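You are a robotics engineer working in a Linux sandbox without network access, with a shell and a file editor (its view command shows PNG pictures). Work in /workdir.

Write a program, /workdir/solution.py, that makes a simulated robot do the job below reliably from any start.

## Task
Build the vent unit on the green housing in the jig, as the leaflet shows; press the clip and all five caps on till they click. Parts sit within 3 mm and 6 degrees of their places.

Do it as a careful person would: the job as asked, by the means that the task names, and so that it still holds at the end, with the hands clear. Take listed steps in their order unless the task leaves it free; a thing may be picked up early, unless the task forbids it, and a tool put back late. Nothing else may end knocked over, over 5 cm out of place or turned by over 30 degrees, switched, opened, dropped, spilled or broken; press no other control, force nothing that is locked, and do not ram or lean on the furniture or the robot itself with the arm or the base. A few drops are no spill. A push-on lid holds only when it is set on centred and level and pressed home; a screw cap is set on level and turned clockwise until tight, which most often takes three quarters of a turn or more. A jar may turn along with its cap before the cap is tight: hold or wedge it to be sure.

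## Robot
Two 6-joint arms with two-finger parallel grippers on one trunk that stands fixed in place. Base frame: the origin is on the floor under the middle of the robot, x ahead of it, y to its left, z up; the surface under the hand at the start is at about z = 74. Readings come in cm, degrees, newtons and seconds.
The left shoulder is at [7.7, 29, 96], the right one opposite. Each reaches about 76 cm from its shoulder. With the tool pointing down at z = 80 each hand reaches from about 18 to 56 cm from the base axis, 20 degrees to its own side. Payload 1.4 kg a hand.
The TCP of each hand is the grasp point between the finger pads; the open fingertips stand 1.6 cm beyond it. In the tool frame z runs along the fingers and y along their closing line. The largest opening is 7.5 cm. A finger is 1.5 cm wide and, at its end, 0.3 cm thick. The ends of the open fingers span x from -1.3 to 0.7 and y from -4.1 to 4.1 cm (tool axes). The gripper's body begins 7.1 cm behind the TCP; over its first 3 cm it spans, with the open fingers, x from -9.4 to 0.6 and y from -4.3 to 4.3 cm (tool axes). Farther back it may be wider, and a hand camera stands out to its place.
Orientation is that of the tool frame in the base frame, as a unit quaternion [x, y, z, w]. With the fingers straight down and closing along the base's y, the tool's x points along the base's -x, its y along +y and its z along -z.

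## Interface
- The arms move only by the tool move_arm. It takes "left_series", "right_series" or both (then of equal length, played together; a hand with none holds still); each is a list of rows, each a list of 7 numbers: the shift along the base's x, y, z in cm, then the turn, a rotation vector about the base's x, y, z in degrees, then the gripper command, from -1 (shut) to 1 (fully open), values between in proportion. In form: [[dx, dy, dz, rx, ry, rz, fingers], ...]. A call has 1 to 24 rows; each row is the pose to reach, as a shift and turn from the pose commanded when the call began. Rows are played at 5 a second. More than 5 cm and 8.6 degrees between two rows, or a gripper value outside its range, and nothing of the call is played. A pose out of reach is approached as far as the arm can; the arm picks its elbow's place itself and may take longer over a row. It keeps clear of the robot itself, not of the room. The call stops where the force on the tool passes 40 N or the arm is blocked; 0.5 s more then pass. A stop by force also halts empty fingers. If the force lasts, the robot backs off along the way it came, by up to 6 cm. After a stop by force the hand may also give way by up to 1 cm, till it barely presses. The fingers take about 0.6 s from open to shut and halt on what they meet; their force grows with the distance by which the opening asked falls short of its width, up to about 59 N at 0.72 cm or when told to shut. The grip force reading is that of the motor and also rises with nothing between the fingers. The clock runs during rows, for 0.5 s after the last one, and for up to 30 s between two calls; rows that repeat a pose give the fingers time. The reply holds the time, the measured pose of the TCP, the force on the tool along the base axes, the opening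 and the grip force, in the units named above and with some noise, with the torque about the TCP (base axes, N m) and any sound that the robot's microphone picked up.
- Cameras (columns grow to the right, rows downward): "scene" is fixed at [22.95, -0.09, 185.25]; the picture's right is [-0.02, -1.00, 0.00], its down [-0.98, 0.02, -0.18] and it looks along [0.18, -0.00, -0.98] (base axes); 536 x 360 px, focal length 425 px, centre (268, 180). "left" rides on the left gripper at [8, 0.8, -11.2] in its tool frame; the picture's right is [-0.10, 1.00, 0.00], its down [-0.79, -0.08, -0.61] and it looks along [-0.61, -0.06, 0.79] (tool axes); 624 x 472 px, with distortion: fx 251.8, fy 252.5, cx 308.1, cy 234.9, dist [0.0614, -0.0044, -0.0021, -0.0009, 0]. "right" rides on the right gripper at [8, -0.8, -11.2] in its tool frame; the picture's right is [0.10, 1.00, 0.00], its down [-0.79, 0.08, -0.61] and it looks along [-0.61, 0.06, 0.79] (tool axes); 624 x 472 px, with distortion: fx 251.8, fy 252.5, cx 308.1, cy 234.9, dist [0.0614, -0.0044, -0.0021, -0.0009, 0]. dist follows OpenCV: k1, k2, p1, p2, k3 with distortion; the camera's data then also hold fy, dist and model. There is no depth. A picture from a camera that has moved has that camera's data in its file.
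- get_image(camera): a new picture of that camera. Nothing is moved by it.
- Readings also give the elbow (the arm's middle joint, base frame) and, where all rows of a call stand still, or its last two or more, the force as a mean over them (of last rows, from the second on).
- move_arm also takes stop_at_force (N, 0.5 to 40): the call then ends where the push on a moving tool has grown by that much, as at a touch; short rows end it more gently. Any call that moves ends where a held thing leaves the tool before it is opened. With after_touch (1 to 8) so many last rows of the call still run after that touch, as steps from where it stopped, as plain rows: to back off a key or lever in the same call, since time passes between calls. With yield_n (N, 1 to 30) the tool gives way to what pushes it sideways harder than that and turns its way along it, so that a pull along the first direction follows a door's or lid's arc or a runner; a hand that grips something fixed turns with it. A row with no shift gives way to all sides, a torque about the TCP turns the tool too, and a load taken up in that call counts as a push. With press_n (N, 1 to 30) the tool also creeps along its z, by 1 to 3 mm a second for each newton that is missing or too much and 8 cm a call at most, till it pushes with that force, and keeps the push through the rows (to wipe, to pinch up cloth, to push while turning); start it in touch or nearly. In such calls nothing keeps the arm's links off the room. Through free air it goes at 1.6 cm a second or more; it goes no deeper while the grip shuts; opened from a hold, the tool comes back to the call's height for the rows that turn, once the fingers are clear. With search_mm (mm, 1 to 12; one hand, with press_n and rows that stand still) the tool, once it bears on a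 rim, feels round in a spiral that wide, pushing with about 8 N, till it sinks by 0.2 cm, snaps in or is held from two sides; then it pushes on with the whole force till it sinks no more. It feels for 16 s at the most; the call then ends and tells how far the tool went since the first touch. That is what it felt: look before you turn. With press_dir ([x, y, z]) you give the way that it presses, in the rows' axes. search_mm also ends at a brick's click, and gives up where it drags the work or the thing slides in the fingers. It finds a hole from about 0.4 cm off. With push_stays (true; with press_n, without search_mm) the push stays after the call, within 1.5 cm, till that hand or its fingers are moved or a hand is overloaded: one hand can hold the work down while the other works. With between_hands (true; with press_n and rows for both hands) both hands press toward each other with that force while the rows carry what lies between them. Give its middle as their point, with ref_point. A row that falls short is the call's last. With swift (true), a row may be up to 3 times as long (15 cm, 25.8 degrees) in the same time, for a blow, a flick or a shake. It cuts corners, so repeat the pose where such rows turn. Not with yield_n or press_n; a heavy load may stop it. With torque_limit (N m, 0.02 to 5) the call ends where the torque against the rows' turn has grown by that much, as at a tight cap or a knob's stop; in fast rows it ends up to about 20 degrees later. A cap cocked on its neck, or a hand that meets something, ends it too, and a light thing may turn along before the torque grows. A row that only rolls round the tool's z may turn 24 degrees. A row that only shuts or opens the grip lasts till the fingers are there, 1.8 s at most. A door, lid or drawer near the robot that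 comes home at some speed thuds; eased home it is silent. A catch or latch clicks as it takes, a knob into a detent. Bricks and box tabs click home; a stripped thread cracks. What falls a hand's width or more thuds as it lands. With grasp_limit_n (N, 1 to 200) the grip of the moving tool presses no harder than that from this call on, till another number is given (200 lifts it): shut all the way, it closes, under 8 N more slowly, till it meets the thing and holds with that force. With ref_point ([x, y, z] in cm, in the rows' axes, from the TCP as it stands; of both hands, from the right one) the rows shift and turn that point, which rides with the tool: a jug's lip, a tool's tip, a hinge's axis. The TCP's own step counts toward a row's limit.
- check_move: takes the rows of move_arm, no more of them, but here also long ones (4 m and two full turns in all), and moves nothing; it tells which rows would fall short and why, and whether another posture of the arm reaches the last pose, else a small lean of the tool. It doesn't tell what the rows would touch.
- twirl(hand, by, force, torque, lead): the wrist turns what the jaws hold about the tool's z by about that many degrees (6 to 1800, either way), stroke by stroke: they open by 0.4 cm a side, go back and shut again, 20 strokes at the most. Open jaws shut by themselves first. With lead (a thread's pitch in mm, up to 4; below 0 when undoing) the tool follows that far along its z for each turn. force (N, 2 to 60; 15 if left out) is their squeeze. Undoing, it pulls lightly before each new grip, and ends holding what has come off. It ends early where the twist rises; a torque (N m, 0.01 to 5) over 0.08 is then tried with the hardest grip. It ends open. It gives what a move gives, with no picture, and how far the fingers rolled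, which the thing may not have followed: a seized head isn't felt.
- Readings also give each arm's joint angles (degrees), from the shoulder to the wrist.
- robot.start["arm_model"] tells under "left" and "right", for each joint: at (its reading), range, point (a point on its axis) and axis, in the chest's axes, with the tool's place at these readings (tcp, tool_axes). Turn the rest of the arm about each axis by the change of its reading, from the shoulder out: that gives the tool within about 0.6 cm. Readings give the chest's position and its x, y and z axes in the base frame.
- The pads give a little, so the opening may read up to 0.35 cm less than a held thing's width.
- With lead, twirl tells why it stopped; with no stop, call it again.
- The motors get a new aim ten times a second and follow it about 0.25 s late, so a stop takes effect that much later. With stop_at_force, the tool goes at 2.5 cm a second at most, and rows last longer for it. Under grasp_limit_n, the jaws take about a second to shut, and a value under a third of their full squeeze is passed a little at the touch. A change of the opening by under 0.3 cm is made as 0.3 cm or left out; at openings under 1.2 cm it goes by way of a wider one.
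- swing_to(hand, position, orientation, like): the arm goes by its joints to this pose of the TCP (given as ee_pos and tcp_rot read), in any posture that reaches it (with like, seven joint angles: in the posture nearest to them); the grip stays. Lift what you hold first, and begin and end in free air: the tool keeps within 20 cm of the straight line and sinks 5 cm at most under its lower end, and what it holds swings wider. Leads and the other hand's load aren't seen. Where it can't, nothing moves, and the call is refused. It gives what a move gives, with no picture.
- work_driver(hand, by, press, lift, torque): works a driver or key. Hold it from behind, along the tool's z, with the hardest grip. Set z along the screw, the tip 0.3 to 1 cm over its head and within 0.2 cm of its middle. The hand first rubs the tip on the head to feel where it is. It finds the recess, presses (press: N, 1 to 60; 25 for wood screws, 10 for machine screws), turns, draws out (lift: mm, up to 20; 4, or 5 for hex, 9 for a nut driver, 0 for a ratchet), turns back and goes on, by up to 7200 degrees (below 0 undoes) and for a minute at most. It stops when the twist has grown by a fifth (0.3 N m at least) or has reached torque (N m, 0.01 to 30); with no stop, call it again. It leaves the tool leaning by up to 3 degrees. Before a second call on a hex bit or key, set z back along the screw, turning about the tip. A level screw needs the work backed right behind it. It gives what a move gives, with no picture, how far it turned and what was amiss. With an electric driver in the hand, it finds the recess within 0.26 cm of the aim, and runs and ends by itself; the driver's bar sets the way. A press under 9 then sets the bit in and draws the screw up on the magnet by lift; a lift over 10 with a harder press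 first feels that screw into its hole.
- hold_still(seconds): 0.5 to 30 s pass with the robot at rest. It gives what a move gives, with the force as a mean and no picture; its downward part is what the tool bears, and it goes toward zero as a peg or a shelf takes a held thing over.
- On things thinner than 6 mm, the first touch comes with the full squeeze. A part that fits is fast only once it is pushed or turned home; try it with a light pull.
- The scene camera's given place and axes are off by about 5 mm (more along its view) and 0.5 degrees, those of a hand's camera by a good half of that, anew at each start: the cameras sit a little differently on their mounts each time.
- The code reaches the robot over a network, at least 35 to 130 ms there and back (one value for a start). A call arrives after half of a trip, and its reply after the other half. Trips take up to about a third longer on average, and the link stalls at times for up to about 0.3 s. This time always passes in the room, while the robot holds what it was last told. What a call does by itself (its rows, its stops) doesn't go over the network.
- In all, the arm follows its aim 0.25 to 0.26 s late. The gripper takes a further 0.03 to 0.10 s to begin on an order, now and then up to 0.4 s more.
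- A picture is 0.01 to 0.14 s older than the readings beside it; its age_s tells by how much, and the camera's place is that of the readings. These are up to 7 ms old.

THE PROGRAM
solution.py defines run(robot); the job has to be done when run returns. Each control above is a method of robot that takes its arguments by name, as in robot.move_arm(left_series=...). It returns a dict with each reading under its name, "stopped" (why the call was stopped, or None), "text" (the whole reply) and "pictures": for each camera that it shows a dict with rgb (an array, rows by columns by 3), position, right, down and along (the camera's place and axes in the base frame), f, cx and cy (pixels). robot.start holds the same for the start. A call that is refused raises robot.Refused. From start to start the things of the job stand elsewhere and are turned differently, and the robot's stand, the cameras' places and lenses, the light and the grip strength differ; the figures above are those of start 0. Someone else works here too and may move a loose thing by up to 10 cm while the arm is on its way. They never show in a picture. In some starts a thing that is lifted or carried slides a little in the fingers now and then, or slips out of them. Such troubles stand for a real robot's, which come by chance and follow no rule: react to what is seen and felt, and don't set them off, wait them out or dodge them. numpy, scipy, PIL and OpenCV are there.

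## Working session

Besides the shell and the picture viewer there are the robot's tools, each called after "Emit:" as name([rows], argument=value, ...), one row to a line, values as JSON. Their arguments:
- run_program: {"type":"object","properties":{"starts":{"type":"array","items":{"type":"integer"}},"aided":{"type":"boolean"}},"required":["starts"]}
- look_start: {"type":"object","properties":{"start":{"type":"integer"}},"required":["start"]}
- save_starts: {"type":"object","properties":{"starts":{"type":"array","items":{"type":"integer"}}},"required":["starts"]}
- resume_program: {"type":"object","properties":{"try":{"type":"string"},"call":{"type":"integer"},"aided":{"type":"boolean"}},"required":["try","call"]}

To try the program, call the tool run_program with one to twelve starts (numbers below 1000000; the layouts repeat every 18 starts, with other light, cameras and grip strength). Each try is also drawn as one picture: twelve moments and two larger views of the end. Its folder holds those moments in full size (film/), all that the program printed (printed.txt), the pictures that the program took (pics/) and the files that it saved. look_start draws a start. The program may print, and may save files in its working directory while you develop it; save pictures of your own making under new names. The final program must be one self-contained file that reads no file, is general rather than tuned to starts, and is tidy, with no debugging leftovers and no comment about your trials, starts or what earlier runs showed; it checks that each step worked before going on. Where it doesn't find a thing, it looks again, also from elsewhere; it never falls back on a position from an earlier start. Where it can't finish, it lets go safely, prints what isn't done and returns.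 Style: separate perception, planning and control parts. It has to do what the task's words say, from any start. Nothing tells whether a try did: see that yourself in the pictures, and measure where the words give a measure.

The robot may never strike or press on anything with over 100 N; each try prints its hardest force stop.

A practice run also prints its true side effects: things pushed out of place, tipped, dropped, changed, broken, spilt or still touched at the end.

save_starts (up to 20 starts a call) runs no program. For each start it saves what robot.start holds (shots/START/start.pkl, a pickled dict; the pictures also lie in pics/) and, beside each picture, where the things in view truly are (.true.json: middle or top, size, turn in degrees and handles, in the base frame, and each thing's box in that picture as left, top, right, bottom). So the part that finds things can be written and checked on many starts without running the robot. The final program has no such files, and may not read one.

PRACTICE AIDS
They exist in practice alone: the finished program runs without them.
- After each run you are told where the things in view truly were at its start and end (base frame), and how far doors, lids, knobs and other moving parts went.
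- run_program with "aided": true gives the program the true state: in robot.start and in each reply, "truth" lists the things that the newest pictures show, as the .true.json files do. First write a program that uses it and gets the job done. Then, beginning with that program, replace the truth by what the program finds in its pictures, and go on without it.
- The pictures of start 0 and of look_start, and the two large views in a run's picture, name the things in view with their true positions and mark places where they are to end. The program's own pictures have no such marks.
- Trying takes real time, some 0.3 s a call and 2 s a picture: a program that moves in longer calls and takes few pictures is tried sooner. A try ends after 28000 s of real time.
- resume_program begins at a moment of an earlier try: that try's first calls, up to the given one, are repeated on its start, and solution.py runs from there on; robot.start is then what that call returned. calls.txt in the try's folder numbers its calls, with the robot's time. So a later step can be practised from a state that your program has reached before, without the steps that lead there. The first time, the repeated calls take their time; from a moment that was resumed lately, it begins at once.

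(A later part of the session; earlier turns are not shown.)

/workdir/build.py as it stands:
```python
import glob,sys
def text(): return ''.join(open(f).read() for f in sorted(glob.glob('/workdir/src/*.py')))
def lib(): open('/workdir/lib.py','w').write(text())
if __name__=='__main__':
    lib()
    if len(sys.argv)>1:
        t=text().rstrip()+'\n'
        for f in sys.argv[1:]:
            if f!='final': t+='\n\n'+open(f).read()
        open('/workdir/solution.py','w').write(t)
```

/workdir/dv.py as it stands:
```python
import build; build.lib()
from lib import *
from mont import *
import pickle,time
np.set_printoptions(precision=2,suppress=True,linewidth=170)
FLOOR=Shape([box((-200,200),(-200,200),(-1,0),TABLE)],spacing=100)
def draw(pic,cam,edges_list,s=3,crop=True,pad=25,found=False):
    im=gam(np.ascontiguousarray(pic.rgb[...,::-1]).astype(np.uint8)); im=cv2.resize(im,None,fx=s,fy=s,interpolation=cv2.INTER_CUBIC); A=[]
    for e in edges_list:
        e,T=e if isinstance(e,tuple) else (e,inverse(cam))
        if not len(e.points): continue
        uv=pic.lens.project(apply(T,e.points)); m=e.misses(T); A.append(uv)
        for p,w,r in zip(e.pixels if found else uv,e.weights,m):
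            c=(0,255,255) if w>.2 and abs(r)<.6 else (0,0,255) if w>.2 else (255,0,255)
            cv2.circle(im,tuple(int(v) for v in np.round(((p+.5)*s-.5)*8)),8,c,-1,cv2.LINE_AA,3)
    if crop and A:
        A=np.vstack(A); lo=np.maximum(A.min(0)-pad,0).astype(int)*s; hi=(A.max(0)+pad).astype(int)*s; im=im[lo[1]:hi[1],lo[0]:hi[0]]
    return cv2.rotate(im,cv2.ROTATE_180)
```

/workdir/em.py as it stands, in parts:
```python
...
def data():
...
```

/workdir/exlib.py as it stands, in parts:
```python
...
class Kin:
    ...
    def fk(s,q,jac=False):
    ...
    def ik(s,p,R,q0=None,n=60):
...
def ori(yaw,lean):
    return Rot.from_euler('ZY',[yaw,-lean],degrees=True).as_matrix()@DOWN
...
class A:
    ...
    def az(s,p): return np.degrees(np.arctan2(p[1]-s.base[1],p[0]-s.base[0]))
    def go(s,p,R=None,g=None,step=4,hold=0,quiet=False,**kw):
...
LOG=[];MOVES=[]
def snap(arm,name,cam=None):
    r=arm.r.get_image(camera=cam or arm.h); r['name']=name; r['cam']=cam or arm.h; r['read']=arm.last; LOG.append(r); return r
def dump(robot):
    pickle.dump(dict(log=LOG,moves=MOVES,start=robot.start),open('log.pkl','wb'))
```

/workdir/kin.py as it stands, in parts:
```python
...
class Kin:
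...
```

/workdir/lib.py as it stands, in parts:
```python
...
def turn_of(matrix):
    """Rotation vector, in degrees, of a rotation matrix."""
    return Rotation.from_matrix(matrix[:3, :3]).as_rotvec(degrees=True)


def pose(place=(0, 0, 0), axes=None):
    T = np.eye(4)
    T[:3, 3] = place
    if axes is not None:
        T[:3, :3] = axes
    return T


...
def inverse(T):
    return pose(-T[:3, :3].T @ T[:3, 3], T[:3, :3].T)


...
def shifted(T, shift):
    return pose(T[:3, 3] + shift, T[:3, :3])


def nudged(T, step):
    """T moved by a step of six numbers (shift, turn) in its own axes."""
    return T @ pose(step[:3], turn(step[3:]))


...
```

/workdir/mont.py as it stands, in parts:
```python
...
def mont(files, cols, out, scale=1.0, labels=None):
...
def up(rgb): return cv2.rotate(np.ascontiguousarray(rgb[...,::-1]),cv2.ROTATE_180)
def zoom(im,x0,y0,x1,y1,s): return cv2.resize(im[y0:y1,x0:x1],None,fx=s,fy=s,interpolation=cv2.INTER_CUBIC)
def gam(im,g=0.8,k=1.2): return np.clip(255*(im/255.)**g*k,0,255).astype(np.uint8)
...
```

```bash
cd /workdir; cat > em2.py <<'E'
from em import *
for run,h,K,rows in data():
    if not(run[-1]=='0' and h=='left'): continue
    M=inverse(rows[0]['T'])@rows[0]['G']
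    for r in rows:
        Tt=r['C']@inverse(M); T=r['G']@inverse(M); d=np.r_[Tt[:3,3]-T[:3,3],np.radians(turn_of(Tt[:3,:3]@T[:3,:3].T))]
        com=T[:3,3]+T[:3,:3]@[-3.5,0,-9]; A=r['J'][3:].T
        tau=np.array([np.cross(com-r['P'][i],[0,0,-1])@A[i] for i in range(6)])
        print(r['q'].round(),'dq',np.degrees(np.linalg.solve(r['J'],d)),'tcp',d[:3],np.degrees(d[3:]),'tau',tau[3:])
E
python3 em2.py
```

```text
[ 15.  41.  72.  62.  63. -80.] dq [  1.46  -5.63   9.31 -10.61   0.64   2.97] tcp [ 0.1  -1.07  0.22] [-1.08 -5.51  1.24] tau [1.04 2.58 0.01]
[ 32.  47.  54.  76.  86. -56.] dq [  1.63  -5.82  10.66 -11.02   0.46   3.1 ] tcp [-0.05 -1.49 -0.28] [-2.94 -5.2   1.48] tau [ 0.28 -0.3   0.01]
[ 26.  48.  54.  65.  67. -57.] dq [  1.59  -6.67  12.05 -12.09   0.92   3.01] tcp [-0.02 -1.36  0.25] [-2.17 -5.1   1.32] tau [ 2.9   2.19 -0.02]
[ 21.  56.  49.  57.  62. -55.] dq [  1.3   -8.3   15.54 -13.92   1.02   2.65] tcp [-0.14 -1.06  0.45] [-1.67 -5.15  1.22] tau [3.93 2.79 0.01]
[ 27.  48.  58.  57.  71. -46.] dq [  1.33  -5.9   10.61 -11.3    1.06   2.79] tcp [ 0.13 -1.2   0.38] [-2.36 -5.18  1.5 ] tau [ 3.71  1.77 -0.  ]
[ 31.  52.  47.  74.  85. -38.] dq [  1.26  -7.41  14.25 -13.07   0.56   2.75] tcp [ 0.06 -1.24 -0.38] [-2.85 -5.27  1.53] tau [ 0.91  0.13 -0.01]
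[ 33.  51.  48.  80.  88. -35.] dq [  1.33  -7.52  14.4  -13.26   0.41   2.91] tcp [-0.03 -1.29 -0.66] [-3.17 -5.44  1.59] tau [-0.42 -0.34 -0.01]
[ 34.  46.  58.  58.  80. -29.] dq [  1.4   -4.97   9.19 -10.44   1.19   2.77] tcp [ 0.15 -1.38  0.17] [-2.96 -4.9   1.56] tau [3.86 0.87 0.01]
[ 16.  41.  70.  48.  72. -38.] dq [  0.84  -5.27   8.87 -10.07   0.9    2.2 ] tcp [ 0.32 -0.71  0.58] [-1.53 -5.59  1.44] tau [4.7  1.67 0.01]
[ 35.  32.  77.  55.  86. -12.] dq [ 1.43 -3.9   6.42 -8.72  0.92  2.75] tcp [ 0.19 -1.38  0.1 ] [-3.37 -4.99  1.46] tau [3.27 0.28 0.  ]
[ 27.  38.  74.  48.  85. -13.] dq [ 1.08 -4.6   7.89 -9.59  0.81  2.23] tcp [ 0.26 -1.07  0.36] [-2.83 -5.42  1.28] tau [4.4  0.39 0.01]
[ 20.  58.  36.  78.  86. -20.] dq [  0.81 -11.29  15.39 -15.39   0.36   2.21] tcp [ 1.89 -1.49  2.48] [ -3.83 -10.46   1.42] tau [ 1.25  0.19 -0.01]
[ 19.  48.  54.  68.  87. -15.] dq [  0.76  -8.11  14.87 -13.21   0.48   2.03] tcp [ 0.09 -0.7  -0.17] [-2.02 -6.    1.32] tau [ 2.03  0.18 -0.  ]
[32. 44. 62. 48. 98. 16.] dq [  1.17  -5.76  10.19 -10.33   1.28   2.11] tcp [-0.05 -0.99  0.66] [-3.17 -5.35  1.27] tau [ 6.18 -0.77 -0.01]
[22. 28. 99. 30. 95. 10.] dq [ 0.76 -4.29  6.46 -8.37  0.74  1.87] tcp [ 0.26 -0.64  0.67] [-2.45 -5.87  1.25] tau [ 5.35 -0.52  0.04]
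[ 41.  51.  42.  62. 104.  29.] dq [  1.25  -8.3   15.81 -13.2    1.41   2.4 ] tcp [-0.1  -1.14  0.45] [-3.87 -4.94  1.46] tau [ 5.65 -1.26 -0.04]
[ 44.  40.  74.  47. 116.  48.] dq [ 1.4  -4.4   8.07 -8.65  1.44  2.54] tcp [-0.33 -0.93  0.24] [-3.82 -4.78  1.23] tau [ 4.27 -2.67  0.06]
[ 36.  40.  70.  56. 105.  48.] dq [ 1.27 -5.43  9.52 -9.84  1.01  2.48] tcp [-0.11 -0.98  0.1 ] [-3.37 -5.42  1.29] tau [ 2.75 -1.3   0.  ]
[ 33.  32.  76.  54. 108.  44.] dq [ 1.2  -5.14  8.12 -8.76  0.88  2.3 ] tcp [-0.06 -0.95  0.44] [-3.45 -5.51  1.15] tau [ 4.06 -1.71 -0.  ]
[ 38.  16. 101.  47. 114.  54.] dq [ 1.54 -4.47  5.84 -6.78  1.12  2.93] tcp [-0.19 -0.89  0.46] [-3.84 -5.42  1.34] tau [ 3.81 -2.45 -0.  ]
[ 40.  34.  83.  56. 122.  78.] dq [ 1.41 -4.76  7.8  -7.97  0.97  3.19] tcp [-0.33 -0.8   0.16] [-3.76 -5.5   1.38] tau [ 1.49 -3.4  -0.01]
[24. 53. 49. 76. 98. 76.] dq [  0.79 -10.26  17.59 -14.73   0.8    2.35] tcp [ 0.34 -0.67  0.52] [-2.52 -7.34  1.58] tau [ 0.56 -0.25 -0.02]
```

```bash
cd /workdir; cat > em3.py <<'E'
from em import *
for run,h,K,rows in data():
    if run[-1]=='0' and h=='left': rows=[r for k,r in enumerate(rows) if k not in(11,21)]
    M=np.mean([inverse(r['T'])@r['G'] for r in rows],0); M=pose(M[:3,3],Rotation.from_matrix(M[:3,:3]).as_matrix())
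    for r in rows:
        T=r['G']@inverse(M); r['q'],_=K.ik(T[:3,3],T[:3,:3],r['q']); p,R,J,P=K.fk(r['q'],True); r['fk']=pose(p,R); A=J[3:].T
        ms=[(1.0,(P[1]+P[3])/2*0+ (P[2]+P[3])/2,2),(0.7,P[4],3),(0.9,T[:3,3]+T[:3,:3]@[-3.5,0,-11],5),(1.2,(P[1]+P[2])/2,1)]
        r['tau']=np.array([sum(m*np.cross(c-P[i],[0,0,-.098])@A[i] for m,c,last in ms if i<=last) for i in range(6)])
    print(run,h)
    for name,sp in dict(off=[5]*6+[.25]*3+[.25]*3+[1e-4]*3+[1e-4]*12,base=[5]*6+[.25]*3+[.25]*3+[2]*3+[1e-4]*12,sag=[5]*6+[.25]*3+[.25]*3+[2]*3+[1]*6+[1e-4]*6,play=[5]*6+[.25]*3+[.25]*3+[2]*3+[1]*6+[1]*6).items():
        def res(x):
            out=[]
            for r in rows:
                p,R=K.fk(r['q']+x[:6]+x[15:21]*r['tau']+x[21:27]*np.tanh(r['tau']/.05)); T=pose(p,R)@inverse(r['fk'])@r['G']; T=shifted(nudged(T,x[6:12]),x[12:15])
                out.append(np.r_[r['C'][:3,3]-T[:3,3],turn_of(r['C'][:3,:3]@T[:3,:3].T)])
            return np.array(out)
        s=least_squares(lambda x:np.r_[(res(x*sp)*[1,1,1,.4,.4,.4]).ravel()/.04,x],np.zeros(27)); x=s.x*sp
        print(' ',name,'off',x[:6],'mount',x[6:12],'base',x[12:15],'res',res(x).std(0))
        if name in('sag','play'): print('       sag',x[15:21],'play',x[21:])
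E
python3 em3.py
```

```text
004_start1 left
  off off [-0.63  0.41 -0.41  0.82 -0.58 -0.75] mount [ 0.08  0.12 -0.29  0.2   0.2   0.14] base [ 0.  0. -0.] res [0.1  0.15 0.08 0.13 0.13 0.1 ]
  base off [-0.17 -0.28  0.74  0.42 -0.61 -0.32] mount [ 0.09  0.21 -0.41  0.18  0.3   0.2 ] base [ 0.49  0.15 -0.09] res [0.06 0.07 0.04 0.12 0.13 0.1 ]
  sag off [-0.24 -1.17  0.12  1.16 -0.63 -0.39] mount [ 0.09  0.17 -0.37  0.15  0.31  0.21] base [ 0.54  0.09 -0.52] res [0.05 0.06 0.04 0.1  0.1  0.11]
       sag [ 0.    0.06  0.    0.56  0.47 -0.02] play [ 0.  0. -0.  0. -0.  0.]
  play off [-0.23 -1.13  0.02  0.94 -0.63 -0.38] mount [ 0.09  0.17 -0.37  0.15  0.32  0.22] base [ 0.54  0.09 -0.54] res [0.05 0.06 0.03 0.1  0.09 0.11]
       sag [-0.    0.06  0.01  0.49  0.97 -0.02] play [-0.   -0.05  0.    0.32 -0.07 -0.33]
004_start1 right
  off off [-0.83 -0.1   0.61  1.16 -0.3   3.59] mount [ 0.01 -0.14 -0.12  0.59  0.25  0.21] base [ 0. -0.  0.] res [0.05 0.1  0.06 0.06 0.09 0.14]
  base off [-0.06  0.01  0.55  1.06 -0.33  4.3 ] mount [ 0.03 -0.06 -0.11  0.63 -0.02 -0.01] base [ 0.51 -0.52 -0.  ] res [0.05 0.06 0.06 0.06 0.07 0.14]
  sag off [-0.03 -0.96  0.52  1.24 -0.34  4.31] mount [ 0.05 -0.1  -0.07  0.5  -0.02 -0.02] base [ 0.61 -0.45 -0.2 ] res [0.04 0.06 0.05 0.07 0.06 0.14]
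       sag [-0.    0.05  0.02  0.25  1.09 -0.02] play [-0.  0. -0. -0.  0. -0.]
  play off [-0.04 -0.9   0.46  1.22 -0.33  4.3 ] mount [ 0.05 -0.1  -0.05  0.41 -0.02 -0.01] base [ 0.61 -0.44 -0.19] res [0.04 0.06 0.06 0.06 0.06 0.14]
       sag [-0.    0.05  0.02  0.31 -0.02 -0.02] play [-0.   -0.04  0.02  0.05  0.19 -0.38]
004_start0 left
  off off [ 1.18 -4.61  7.65 -8.66  0.53  2.32] mount [-0.08 -0.24  0.15 -0.31  0.56  0.45] base [-0.  0. -0.] res [0.3  0.26 0.33 0.29 0.19 0.15]
  base off [-0.4   0.31 -0.83 -5.46  0.63  0.81] mount [ 0.41 -0.36  0.71 -0.16 -0.03 -0.14] base [-2.99 -0.2   0.17] res [0.08 0.08 0.1  0.18 0.09 0.13]
  sag off [-0.45 -0.72 -1.31 -5.33  0.66  0.77] mount [ 0.4  -0.45  0.77 -0.29 -0.04 -0.14] base [-2.89 -0.31  0.03] res [0.07 0.08 0.1  0.15 0.08 0.13]
       sag [-0.    0.06  0.1   0.38  1.06 -0.18] play [-0. -0. -0. -0.  0. -0.]
  play off [-0.46 -0.7  -1.43 -5.1   0.66  0.76] mount [ 0.4  -0.45  0.78 -0.3  -0.04 -0.14] base [-2.89 -0.32  0.03] res [0.07 0.07 0.1  0.14 0.09 0.12]
       sag [-0.    0.06  0.13  0.35 -0.41 -0.12] play [-0.   -0.03 -0.06 -0.2   0.22 -2.34]
004_start0 right
  off off [-0.54  1.12 -0.74  0.99 -0.63 -4.79] mount [ 0.04  0.42 -0.2  -0.06  0.36  0.25] base [0. 0. 0.] res [0.11 0.18 0.07 0.14 0.1  0.16]
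  base off [ 0.1   0.01  0.86  0.66 -0.65 -4.22] mount [ 0.1   0.11 -0.11 -0.12  0.1   0.04] base [ 0.73 -0.17  0.14] res [0.09 0.14 0.1  0.1  0.07 0.16]
  sag off [ 0.2  -2.85  1.18  1.24 -0.55 -4.12] mount [ 0.15  0.16 -0.08 -0.36  0.13  0.05] base [ 1.06 -0.08 -0.67] res [0.06 0.13 0.08 0.07 0.12 0.16]
       sag [ 0.    0.15 -0.05  0.71  1.33  0.01] play [ 0.  0.  0.  0.  0. -0.]
  play off [ 0.2  -2.75  1.12  1.2  -0.54 -4.12] mount [ 0.15  0.15 -0.08 -0.36  0.14  0.05] base [ 1.06 -0.08 -0.67] res [0.06 0.13 0.08 0.07 0.13 0.16]
       sag [-0.    0.15 -0.05  0.72  1.08  0.01] play [-0.   -0.11  0.04  0.05  0.03  0.18]
```

```bash
cd /workdir; cat > fr.py <<'E'
from dv import *
from kin import Kin
for run in('004_start1','004_start0'):
    L=pickle.load(open(f'runs/{run}/log.pkl','rb'))
    for h in('left','right'):
        K=Kin(L['start']['arm_model'][h],np.array(L['start']['chest position'])); prev=None; E=[];Dq=[]
        for k,(hh,p,R,r) in enumerate(L['moves']):
            if hh!=h: continue
            q0=np.array(r[h+'_joint angles'])[K.idx]
            qc,_=K.ik(p,R,q0); qm,_=K.ik(np.array(r[h+'_ee_pos']),Rotation.from_quat(r[h+'_tcp_rot']).as_matrix(),q0)
            if prev is not None:
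                d=qc-prev[0]
                if abs(d).max()>2: E.append(qc-qm); Dq.append(d)
                elif run[-1]=='1' and k<48: print('dc',d,'dm',qm-prev[1],'lag',qc-qm)
            prev=qc,qm
        E=np.array(E);Dq=np.array(Dq)
        print(run,h)
        for i in range(6):
            a=E[Dq[:,i]>1.5,i]; b=E[Dq[:,i]<-1.5,i]; print('  J',i,'up %.2f±%.2f down %.2f±%.2f'%(a.mean(),a.std(),b.mean(),b.std()))
E
python3 fr.py
```

```text
dc [-0.08  0.28 -0.35  0.07 -0.04 -0.08] dm [ 0.03  0.07 -0.02  0.06 -0.03 -0.08] lag [ 0.04 -0.01 -0.19  0.   -0.11 -0.18]
dc [-0.08  0.28 -0.35  0.07 -0.04 -0.08] dm [-0.02  0.01 -0.01 -0.01  0.1  -0.06] lag [-0.02  0.26 -0.54  0.08 -0.24 -0.2 ]
dc [-0.08  0.28 -0.35  0.07 -0.04 -0.08] dm [-0.11  0.08 -0.27 -0.05 -0.12 -0.08] lag [-0.    0.46 -0.62  0.2  -0.16 -0.19]
dc [-0.08  0.28 -0.36  0.08 -0.04 -0.08] dm [-0.02  0.36 -0.53  0.18 -0.03 -0.13] lag [-0.06  0.38 -0.44  0.1  -0.16 -0.14]
dc [-0.08  0.28 -0.36  0.08 -0.03 -0.07] dm [-0.08  0.22 -0.33  0.02  0.09 -0.1 ] lag [-0.06  0.44 -0.47  0.16 -0.29 -0.11]
dc [-0.08  0.28 -0.36  0.08 -0.04 -0.07] dm [-0.04  0.22 -0.07 -0.15 -0.02 -0.04] lag [-0.11  0.5  -0.76  0.39 -0.31 -0.15]
dc [ 0.08 -0.28  0.36 -0.07  0.04  0.07] dm [-0.02 -0.1   0.08 -0.12  0.01 -0.04] lag [-0.01  0.32 -0.48  0.43 -0.28 -0.04]
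dc [ 0.08 -0.28  0.36 -0.07  0.04  0.07] dm [-0.04  0.05 -0.13  0.21 -0.03 -0.01] lag [ 0.11 -0.01  0.    0.15 -0.21  0.05]
dc [ 0.08 -0.28  0.36 -0.08  0.03  0.08] dm [ 0.15 -0.29  0.55 -0.14  0.02  0.03] lag [ 0.05  0.   -0.19  0.21 -0.2   0.1 ]
dc [ 0.08 -0.28  0.35 -0.07  0.04  0.08] dm [ 0.11 -0.1   0.11 -0.02 -0.09  0.02] lag [ 0.02 -0.18  0.06  0.15 -0.08  0.15]
dc [ 0.08 -0.28  0.35 -0.07  0.04  0.08] dm [ 0.06 -0.24  0.3  -0.04  0.16  0.14] lag [ 0.04 -0.22  0.11  0.13 -0.2   0.09]
dc [ 0.09 -0.28  0.35 -0.07  0.04  0.08] dm [ 0.01 -0.24  0.53 -0.18 -0.04 -0.09] lag [ 0.12 -0.26 -0.07  0.23 -0.13  0.26]
dc [-0.25 -0.1   0.12 -0.02 -0.1  -0.22] dm [-0.13 -0.01  0.01 -0.   -0.05 -0.12] lag [-0.   -0.35  0.05  0.21 -0.18  0.15]
dc [-0.25 -0.1   0.12 -0.02 -0.1  -0.23] dm [-0.16 -0.16  0.    0.05 -0.03 -0.04] lag [-0.09 -0.28  0.16  0.14 -0.26 -0.03]
dc [-0.25 -0.09  0.12 -0.02 -0.11 -0.23] dm [-0.14 -0.06  0.11 -0.04 -0.06 -0.13] lag [-0.19 -0.31  0.17  0.16 -0.3  -0.12]
dc [-0.25 -0.09  0.12 -0.02 -0.11 -0.23] dm [-0.29 -0.11  0.11  0.11 -0.12 -0.15] lag [-0.16 -0.29  0.18  0.03 -0.29 -0.2 ]
dc [-0.25 -0.09  0.11 -0.02 -0.11 -0.23] dm [-0.26 -0.07  0.22 -0.03 -0.13 -0.23] lag [-0.15 -0.31  0.07  0.04 -0.27 -0.2 ]
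dc [-0.25 -0.09  0.11 -0.02 -0.11 -0.23] dm [-0.21 -0.18  0.22 -0.04 -0.09 -0.19] lag [-0.19 -0.22 -0.04  0.07 -0.29 -0.24]
dc [ 0.25  0.09 -0.11  0.02  0.11  0.23] dm [ 0.08  0.    0.02 -0.02  0.01 -0.04] lag [-0.02 -0.13 -0.17  0.11 -0.19  0.03]
dc [ 0.25  0.09 -0.11  0.02  0.11  0.23] dm [ 0.17  0.04 -0.05  0.01  0.07  0.16] lag [ 0.06 -0.08 -0.24  0.12 -0.16  0.1 ]
dc [ 0.25  0.09 -0.11  0.02  0.11  0.23] dm [ 0.11 -0.    0.   -0.    0.05  0.1 ] lag [ 0.2   0.01 -0.35  0.14 -0.1   0.22]
dc [ 0.25  0.09 -0.12  0.02  0.11  0.23] dm [ 0.25 -0.05  0.04 -0.   -0.03  0.14] lag [ 0.2   0.16 -0.51  0.16  0.03  0.31]
dc [ 0.25  0.09 -0.12  0.02  0.11  0.23] dm [ 0.33  0.01  0.08 -0.19  0.13  0.19] lag [ 0.12  0.25 -0.7   0.37  0.01  0.35]
dc [ 0.25  0.1  -0.12  0.02  0.11  0.23] dm [ 0.19 -0.   -0.04  0.03 -0.03  0.2 ] lag [ 0.17  0.35 -0.78  0.37  0.14  0.38]
004_start1 left
  J 0 up 0.22±0.15 down -0.13±0.15
  J 1 up 0.57±0.28 down -0.18±0.11
  J 2 up -0.03±0.36 down -0.70±0.51
  J 3 up 0.39±0.36 down -0.03±0.31
  J 4 up 0.29±0.17 down -0.23±0.09
  J 5 up 0.30±0.20 down -0.19±0.23
004_start1 right
  J 0 up 0.05±0.13 down -0.17±0.08
  J 1 up 0.46±0.62 down -0.52±0.38
  J 2 up 0.53±0.45 down -0.42±1.11
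  J 3 up 0.28±0.66 down -0.22±0.30
  J 4 up 0.19±0.09 down -0.25±0.13
  J 5 up 0.19±0.18 down -0.34±0.19
004_start0 left
  J 0 up 0.14±0.13 down -0.08±0.06
  J 1 up 0.39±0.54 down -0.21±0.41
  J 2 up -0.21±0.75 down -0.18±0.63
  J 3 up -0.01±0.49 down -0.19±0.47
  J 4 up 0.29±0.09 down -0.18±0.13
  J 5 up 0.40±0.19 down -0.07±0.18
004_start0 right
  J 0 up 0.13±0.09 down -0.19±0.10
  J 1 up 0.63±0.34 down -0.42±0.19
  J 2 up 0.26±0.34 down -0.85±0.71
  J 3 up 0.55±0.40 down -0.37±0.36
  J 4 up 0.21±0.15 down -0.30±0.15
  J 5 up 0.26±0.13 down -0.26±0.15
```

```bash
cd /workdir; cat exlib.py > solution.py; cat >> solution.py <<'E'
def run(robot):
    L=A(robot,'left');R=A(robot,'right')
    H=np.array([41.8,15.3,76])
    def grips(arm,name,gs):
        for g in gs:
            arm.go(arm.p,g=g,hold=4,quiet=True); snap(arm,name)
        arm.go(arm.p,g=1,hold=3,quiet=True)
    def close(arm,P,name,views):
        for dyaw,lean,back,h in views:
            yaw=arm.az(P)+dyaw; d=np.array([np.cos(np.radians(yaw)),np.sin(np.radians(yaw)),0])
            p=np.array([P[0],P[1],74+h])+d*back
            if arm.go(p,ori(yaw,lean),hold=1,quiet=True): snap(arm,name)
        arm.go(arm.p+[0,0,5],quiet=True)
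    V=[(0,0,2,6),(30,25,5,6),(-30,40,7,7),(0,-15,1,6)]
    R.go([30,-30,98],ori(0,0))
    L.go(H+[-9,-2,10],ori(0,-8)); grips(L,'fingers',[1,.5,0,-.5,-.8,-1])
    L.go(H+[0,2,9],ori(0,0)); snap(L,'pair')
    for p,yaw,lean in(([42,-1,90],70,35),([30,2,90],40,30),([50,2,88],95,35)):
        R.go(np.array(p)+[0,-8,3],ori(yaw,lean))
        if R.go(p,ori(yaw,lean),hold=1):
            for g in(1,-.6):
                L.go(L.p,g=g,hold=4,quiet=True); snap(R,'side'); LOG[-1]['other']=L.last
        R.go(np.array(p)+[0,-8,3],ori(yaw,lean))
    L.go(L.p+[0,0,4],g=1)
    R.go([35,-20,95],ori(0,0))
    close(L,[56.7,13],'dust',[(0,20,2,9),(30,35,5,9)])
    L.go([35,20,90],ori(0,0))
    close(L,[27.5,21.2],'bush',V[:2]+[(20,40,7,9)]+V[3:]); close(L,[22.3,26.1],'clip',[(0,0,2,6),(0,-15,1,6),(40,15,4,6)])
    close(L,[33.9,45.2],'cover',[(0,0,4,9),(30,25,5,9),(-30,40,7,10),(-60,10,5,9)])
    L.go([42,42,90],ori(0,10))
    close(L,[50.8,41.2],'rack',[(0,10,0,12),(-30,20,2,11),(-60,25,3,11),(-85,30,3,11),(30,30,3,11),(60,30,0,11),(-15,35,3,12)])
    L.go([30,45,98],ori(0,0))
    R.go([38,-2,88],ori(45,5)); R.go([35,6,86],ori(55,-8)); grips(R,'fingers',[1,.5,0,-.5,-.8,-1])
    R.go([42,-8,88],ori(30,10))
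    close(R,[47.7,-1.5],'cap',[(-20,10,0,6),(-30,25,2,6),(-40,40,5,7)])
    close(R,[60.4,-13.1],'fan',[(0,30,2,7),(-20,40,4,7),(20,40,4,7),(0,15,-5,8)])
    close(R,[43.4,-23],'damper',V)
    R.go([35,-25,95],ori(0,0))
    dump(robot)
E
```

```text
(no output)
```

Emit:
run_program(starts=[1])

```text
start 1: the program ran to its end; ended at 146 s after 129 calls; force stops 0; side effects: none; picture: runs/005_start1/film.png
truly, at the start (base frame, cm): brass bush middle [27.5, 21.2, 75.2], turned -34.0 degrees; fan wheel middle [60.4, -13.1, 75.1], turned 136.0 degrees; pleated filter middle [50.8, 48.0, 76.9], turned 0.0 degrees; rubber damper middle [43.4, -23.0, 74.6], turned -8.0 degrees; pleated filter middle [50.8, 43.5, 76.9], turned 0.0 degrees; rubber damper middle [37.6, -23.1, 74.6], turned 10.0 degrees; pleated filter middle [50.8, 39.0, 76.9], turned 0.0 degrees; rubber damper middle [32.5, -35.2, 74.6], turned 124.0 degrees; pleated filter middle [50.8, 34.5, 76.9], turned 0.0 degrees; rubber damper middle [25.8, 12.5, 74.6], turned -39.0 degrees; slotted vent cover middle [33.9, 45.2, 75.0], turned 98.0 degrees; spindle clip middle [22.3, 26.1, 74.5], turned 116.0 degrees; corner cap middle [31.4, -13.7, 74.7], turned -36.0 degrees; corner cap middle [31.2, 13.8, 74.7], turned 152.0 degrees; corner cap middle [47.7, -1.5, 74.7], turned 132.0 degrees; corner cap middle [31.7, -1.8, 74.7], turned 115.0 degrees
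truly, at the end (base frame, cm): brass bush middle [27.5, 21.2, 75.2], turned -34.0 degrees; fan wheel middle [60.4, -13.1, 75.1], turned 136.0 degrees; pleated filter middle [50.8, 48.0, 76.9], turned 0.0 degrees; rubber damper middle [43.4, -23.0, 74.6], turned -8.0 degrees; pleated filter middle [50.8, 43.5, 76.9], turned 0.0 degrees; rubber damper middle [37.6, -23.1, 74.6], turned 10.0 degrees; pleated filter middle [50.8, 39.0, 76.9], turned 0.0 degrees; rubber damper middle [32.5, -35.2, 74.6], turned 124.0 degrees; pleated filter middle [50.8, 34.5, 76.9], turned 0.0 degrees; rubber damper middle [25.8, 12.5, 74.6], turned -39.0 degrees; slotted vent cover middle [33.9, 45.2, 75.0], turned 98.0 degrees; spindle clip middle [22.3, 26.1, 74.5], turned 116.0 degrees; corner cap middle [31.4, -13.7, 74.7], turned -36.0 degrees; corner cap middle [31.2, 13.8, 74.7], turned 152.0 degrees; corner cap middle [47.7, -1.5, 74.7], turned 132.0 degrees; corner cap middle [31.7, -1.8, 74.7], turned 115.0 degrees
right t 2.0 cmd [ 30. -30.  98.] err [-0.01 -0.17  0.15] [-0.2 -0.1  0. ] F [0.8, 0.6, 1.2] None
left t 3.6 cmd [32.8 13.3 86. ] err [-0.07  0.16 -0.07] [ 0.2 -0.2 -0.1] F [-3.2, 1.1, -0.3] None
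left t 17.8 cmd [41.8 17.3 85. ] err [-0.33  0.08  0.1 ] [-0.3  0.   0.2] F [-3.5, 2.0, 0.2] None
right t 20.9 cmd [42. -9. 93.] err [-0.11 -0.35 -0.02] [-0.2  0.3 -0.6] F [-3.2, -0.4, -1.4] None
right t 22.3 cmd [42. -1. 90.] err [-0.05 -0.33  0.25] [0.  0.  0.1] F [-0.2, -1.0, -0.3] None
right t 27.3 cmd [42. -9. 93.] err [ 0.12  0.24 -0.1 ] [-0.1 -0.1 -0.2] F [2.3, -0.2, 0.3] None
right t 29.0 cmd [30. -6. 93.] err [0.21 0.22 0.03] [0.2 0.1 0.3] F [1.3, 2.4, 0.6] None
right t 30.4 cmd [30.  2. 90.] err [-0.05 -0.21  0.15] [-0.   0.1  0.1] F [-1.0, -0.9, -1.1] None
right t 36.0 cmd [30. -6. 93.] err [ 0.28  0.16 -0.04] [ 0.2 -0.2 -0.3] F [2.1, 1.7, 0.4] None
right t 38.2 cmd [50. -6. 91.] err [-0.17  0.04  0.09] [-0.1 -0.2 -0.5] F [-3.9, -1.3, -0.8] None
right t 39.6 cmd [50.  2. 88.] err [-0.21  0.04  0.25] [ 0.1 -0.1  0.2] F [-2.3, -1.0, -0.9] None
right t 45.1 cmd [50. -6. 91.] err [ 0.04  0.03 -0.34] [-0.2 -0.  -0.1] F [-1.3, -1.0, -1.1] None
left t 46.4 cmd [41.8 17.3 89. ] err [-0.26  0.16 -0.3 ] [ 0.   0.3 -0.1] F [0.3, -0.8, -0.6] None
right t 50.0 cmd [ 35. -20.  95.] err [ 0.18  0.23 -0.14] [0.3 0.  0.3] F [1.9, 1.0, 0.6] None
left t 57.0 cmd [35. 20. 90.] err [ 0.2  -0.02  0.09] [ 0.  -0.3  0.2] F [1.9, -0.9, 0.3] None
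left t 84.4 cmd [42. 42. 90.] err [-0.1   0.05  0.12] [-0.2 -0.3 -0.5] F [-1.9, 0.0, -0.5] None
left t 103.8 cmd [30. 45. 98.] err [ 0.18 -0.12 -0.03] [-0.1 -0.2 -0.1] F [1.6, 1.0, 1.1] None
right t 105.9 cmd [38. -2. 88.] err [-0.01 -0.01 -0.03] [ 0.   0.1 -0.3] F [-3.0, -2.2, 0.0] None
skip right [35.  6. 86.]
right t 120.2 cmd [42. -8. 88.] err [-0.12  0.33 -0.2 ] [-0.1  0.4  0.3] F [2.2, 1.3, 0.6] None
right t 146.1 cmd [ 35. -25.  95.] err [ 0.35  0.17 -0.08] [-0.1  0.   0.3] F [2.4, 1.0, 1.6] None
```

```bash
cd /workdir; python3 -c "
from mont import *
import pickle
D=pickle.load(open('runs/005_start1/log.pkl','rb'))['log']
print([(k,l['name'],l['cam'][0],l['read'][l['cam']+'_gripper_width']) for k,l in enumerate(D) if l['name']=='fingers'])
I=lambda k: gam(up(D[k]['pictures'][D[k]['cam']]['rgb']),0.65,1.1)
mont([I(k) for k in (0,3,5,7,8,10,11,12,38)],3,'v/a.png',1,labels=(0,3,5,7,8,10,11,12,38))
K=[k for k,l in enumerate(D) if l['name'] not in('fingers','side','pair')]
mont([I(k)[200:,110:510] for k in K],7,'v/b.png',0.7,labels=K)
"
```

```text
[(0, 'fingers', 'l', 7.5), (1, 'fingers', 'l', 5.59), (2, 'fingers', 'l', 3.79), (3, 'fingers', 'l', 1.91), (4, 'fingers', 'l', 0.79), (5, 'fingers', 'l', 0.0), (33, 'fingers', 'r', 7.5), (34, 'fingers', 'r', 5.59), (35, 'fingers', 'r', 3.79), (36, 'fingers', 'r', 1.91), (37, 'fingers', 'r', 0.79), (38, 'fingers', 'r', 0.0)]
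```

View /workdir/v/a.png

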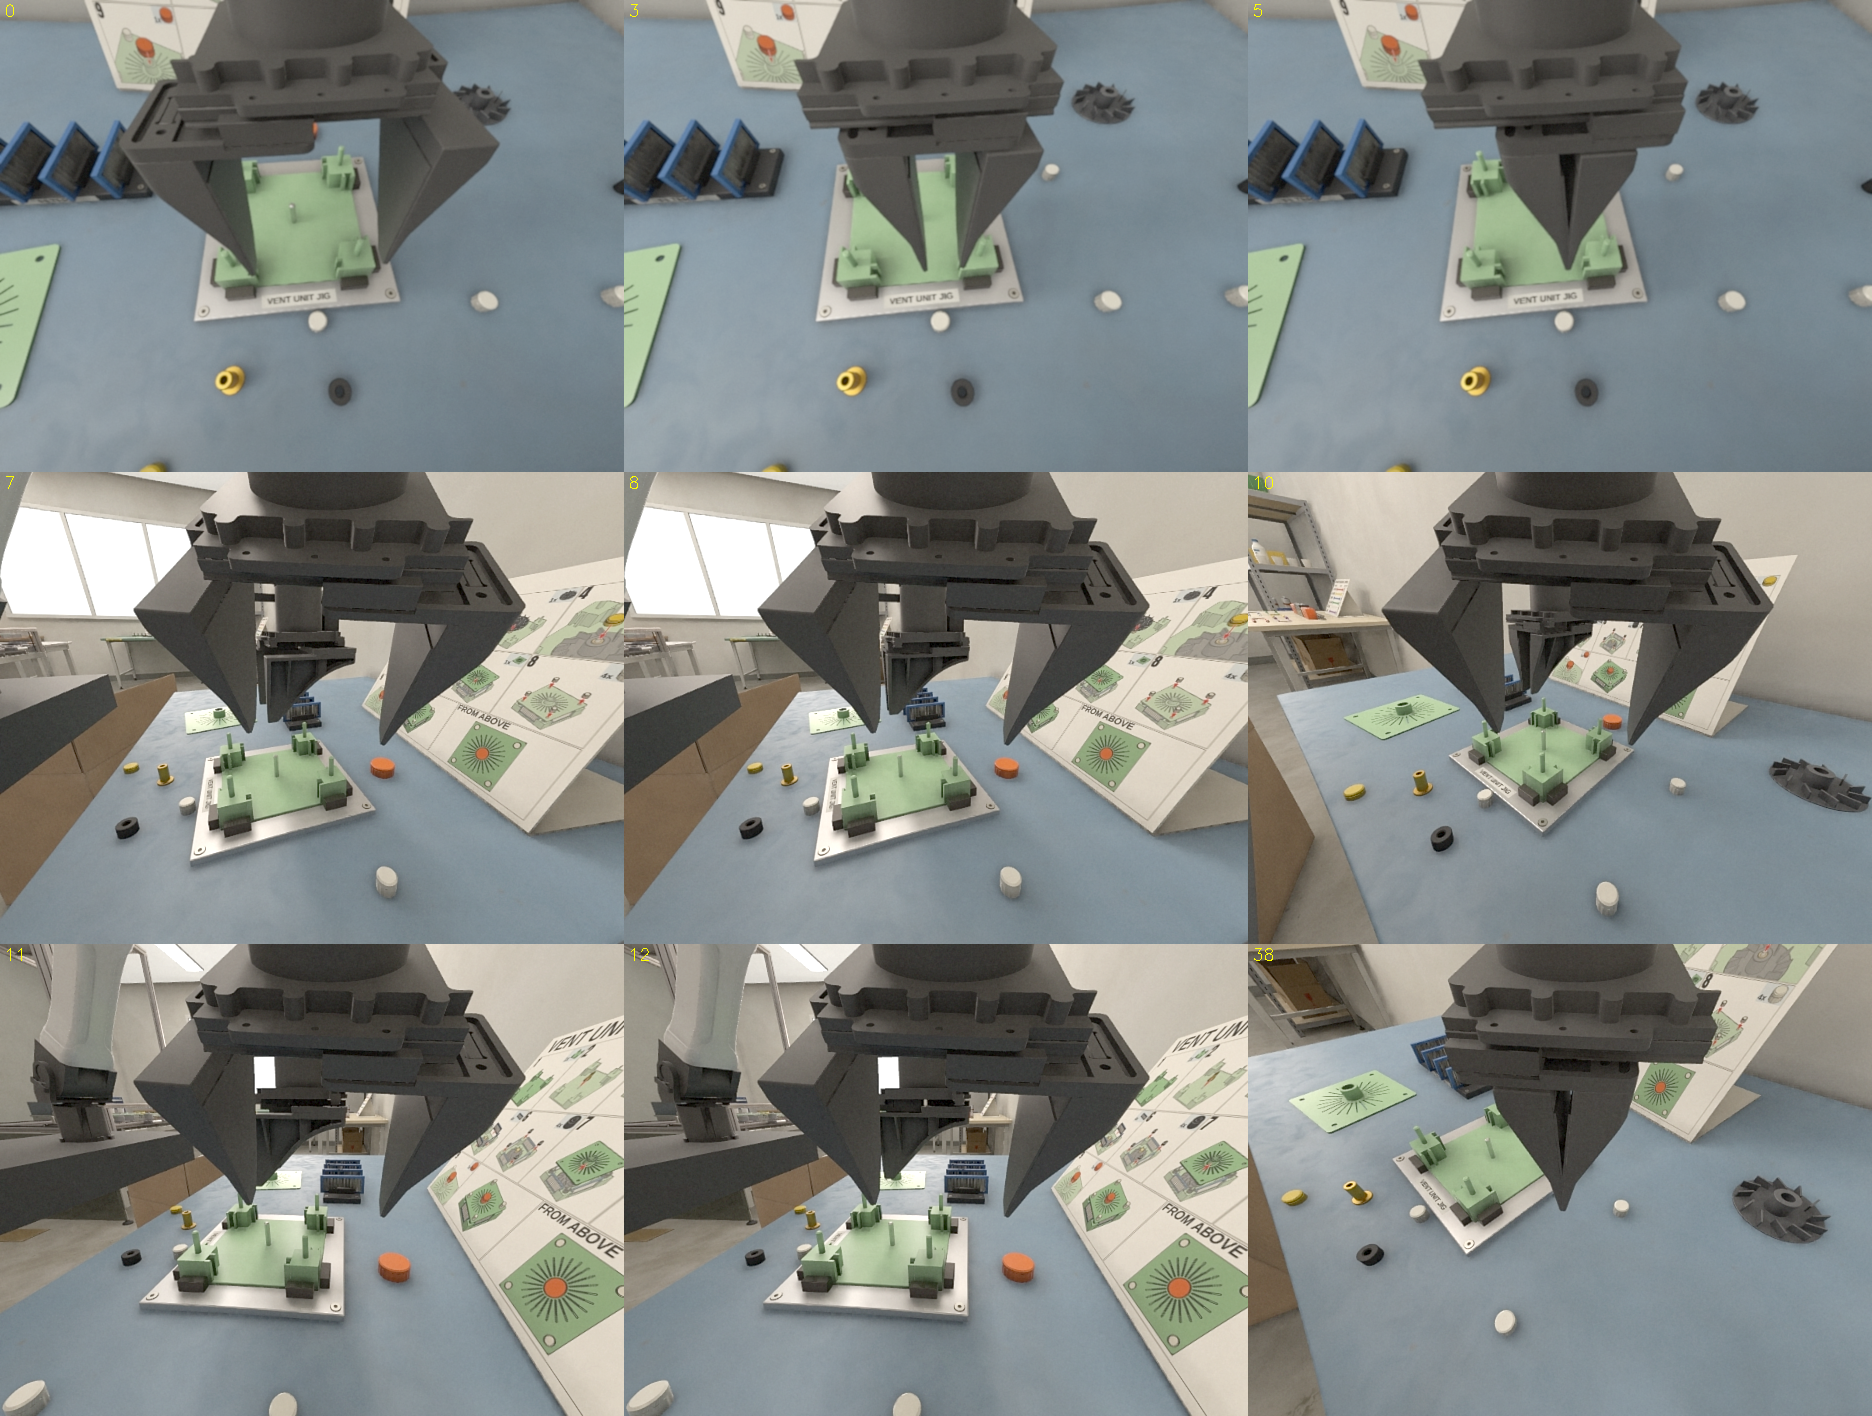

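View /workdir/v/b.png

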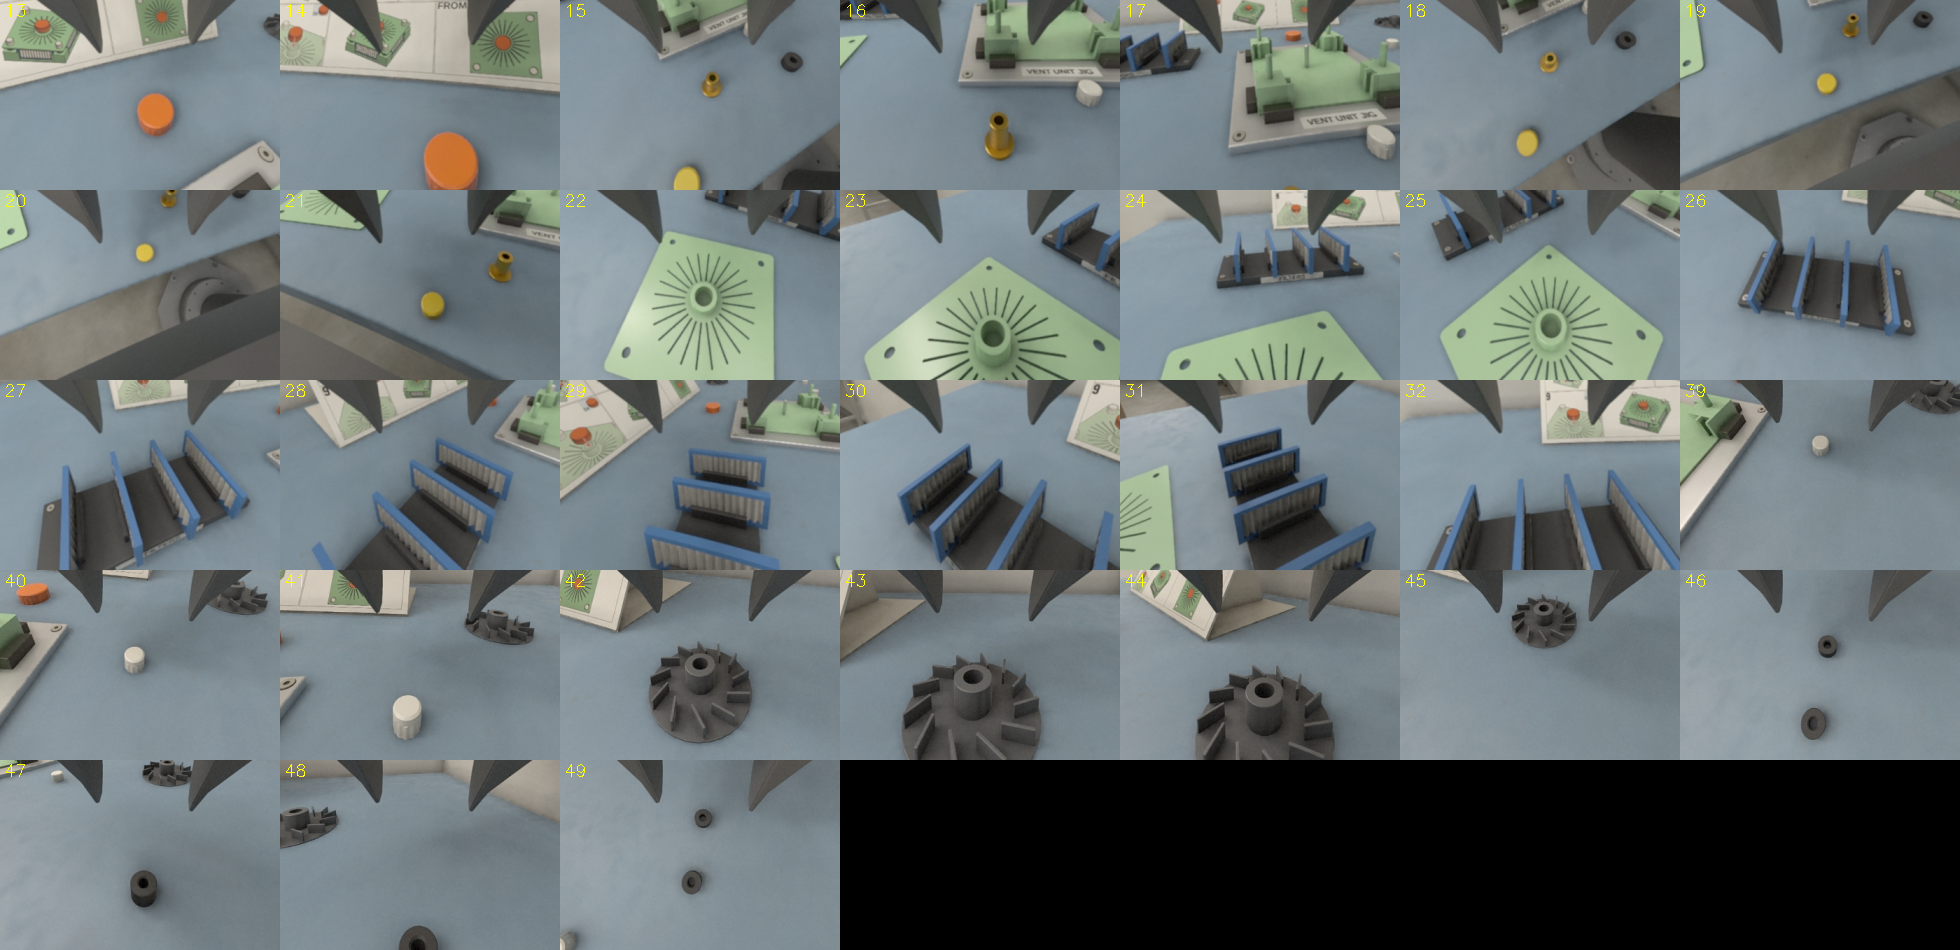

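```bash
cd /workdir; python3 -c "
from mont import *
import pickle
D=pickle.load(open('runs/005_start1/log.pkl','rb'))['log']
I=lambda k: gam(up(D[k]['pictures'][D[k]['cam']]['rgb']),0.65,1.1)
Z=lambda k,x,y,w,h,s: zoom(I(k),x,y,x+w,y+h,s)
mont([Z(16,290,345,80,90,5),Z(21,290,335,80,90,5),Z(41,250,365,80,90,5),Z(47,275,335,80,90,5),Z(23,275,360,90,100,4.4),Z(43,265,315,100,110,4),Z(13,290,320,80,90,5),Z(29,250,330,160,140,2.5)],4,'v/a.png')
mont([Z(12,240,130,130,120,6),Z(8,240,140,130,120,6),Z(38,265,125,130,150,5),Z(36,255,125,140,150,5)],4,'v/b.png',0.7)
"
```

```text
(no output)
```

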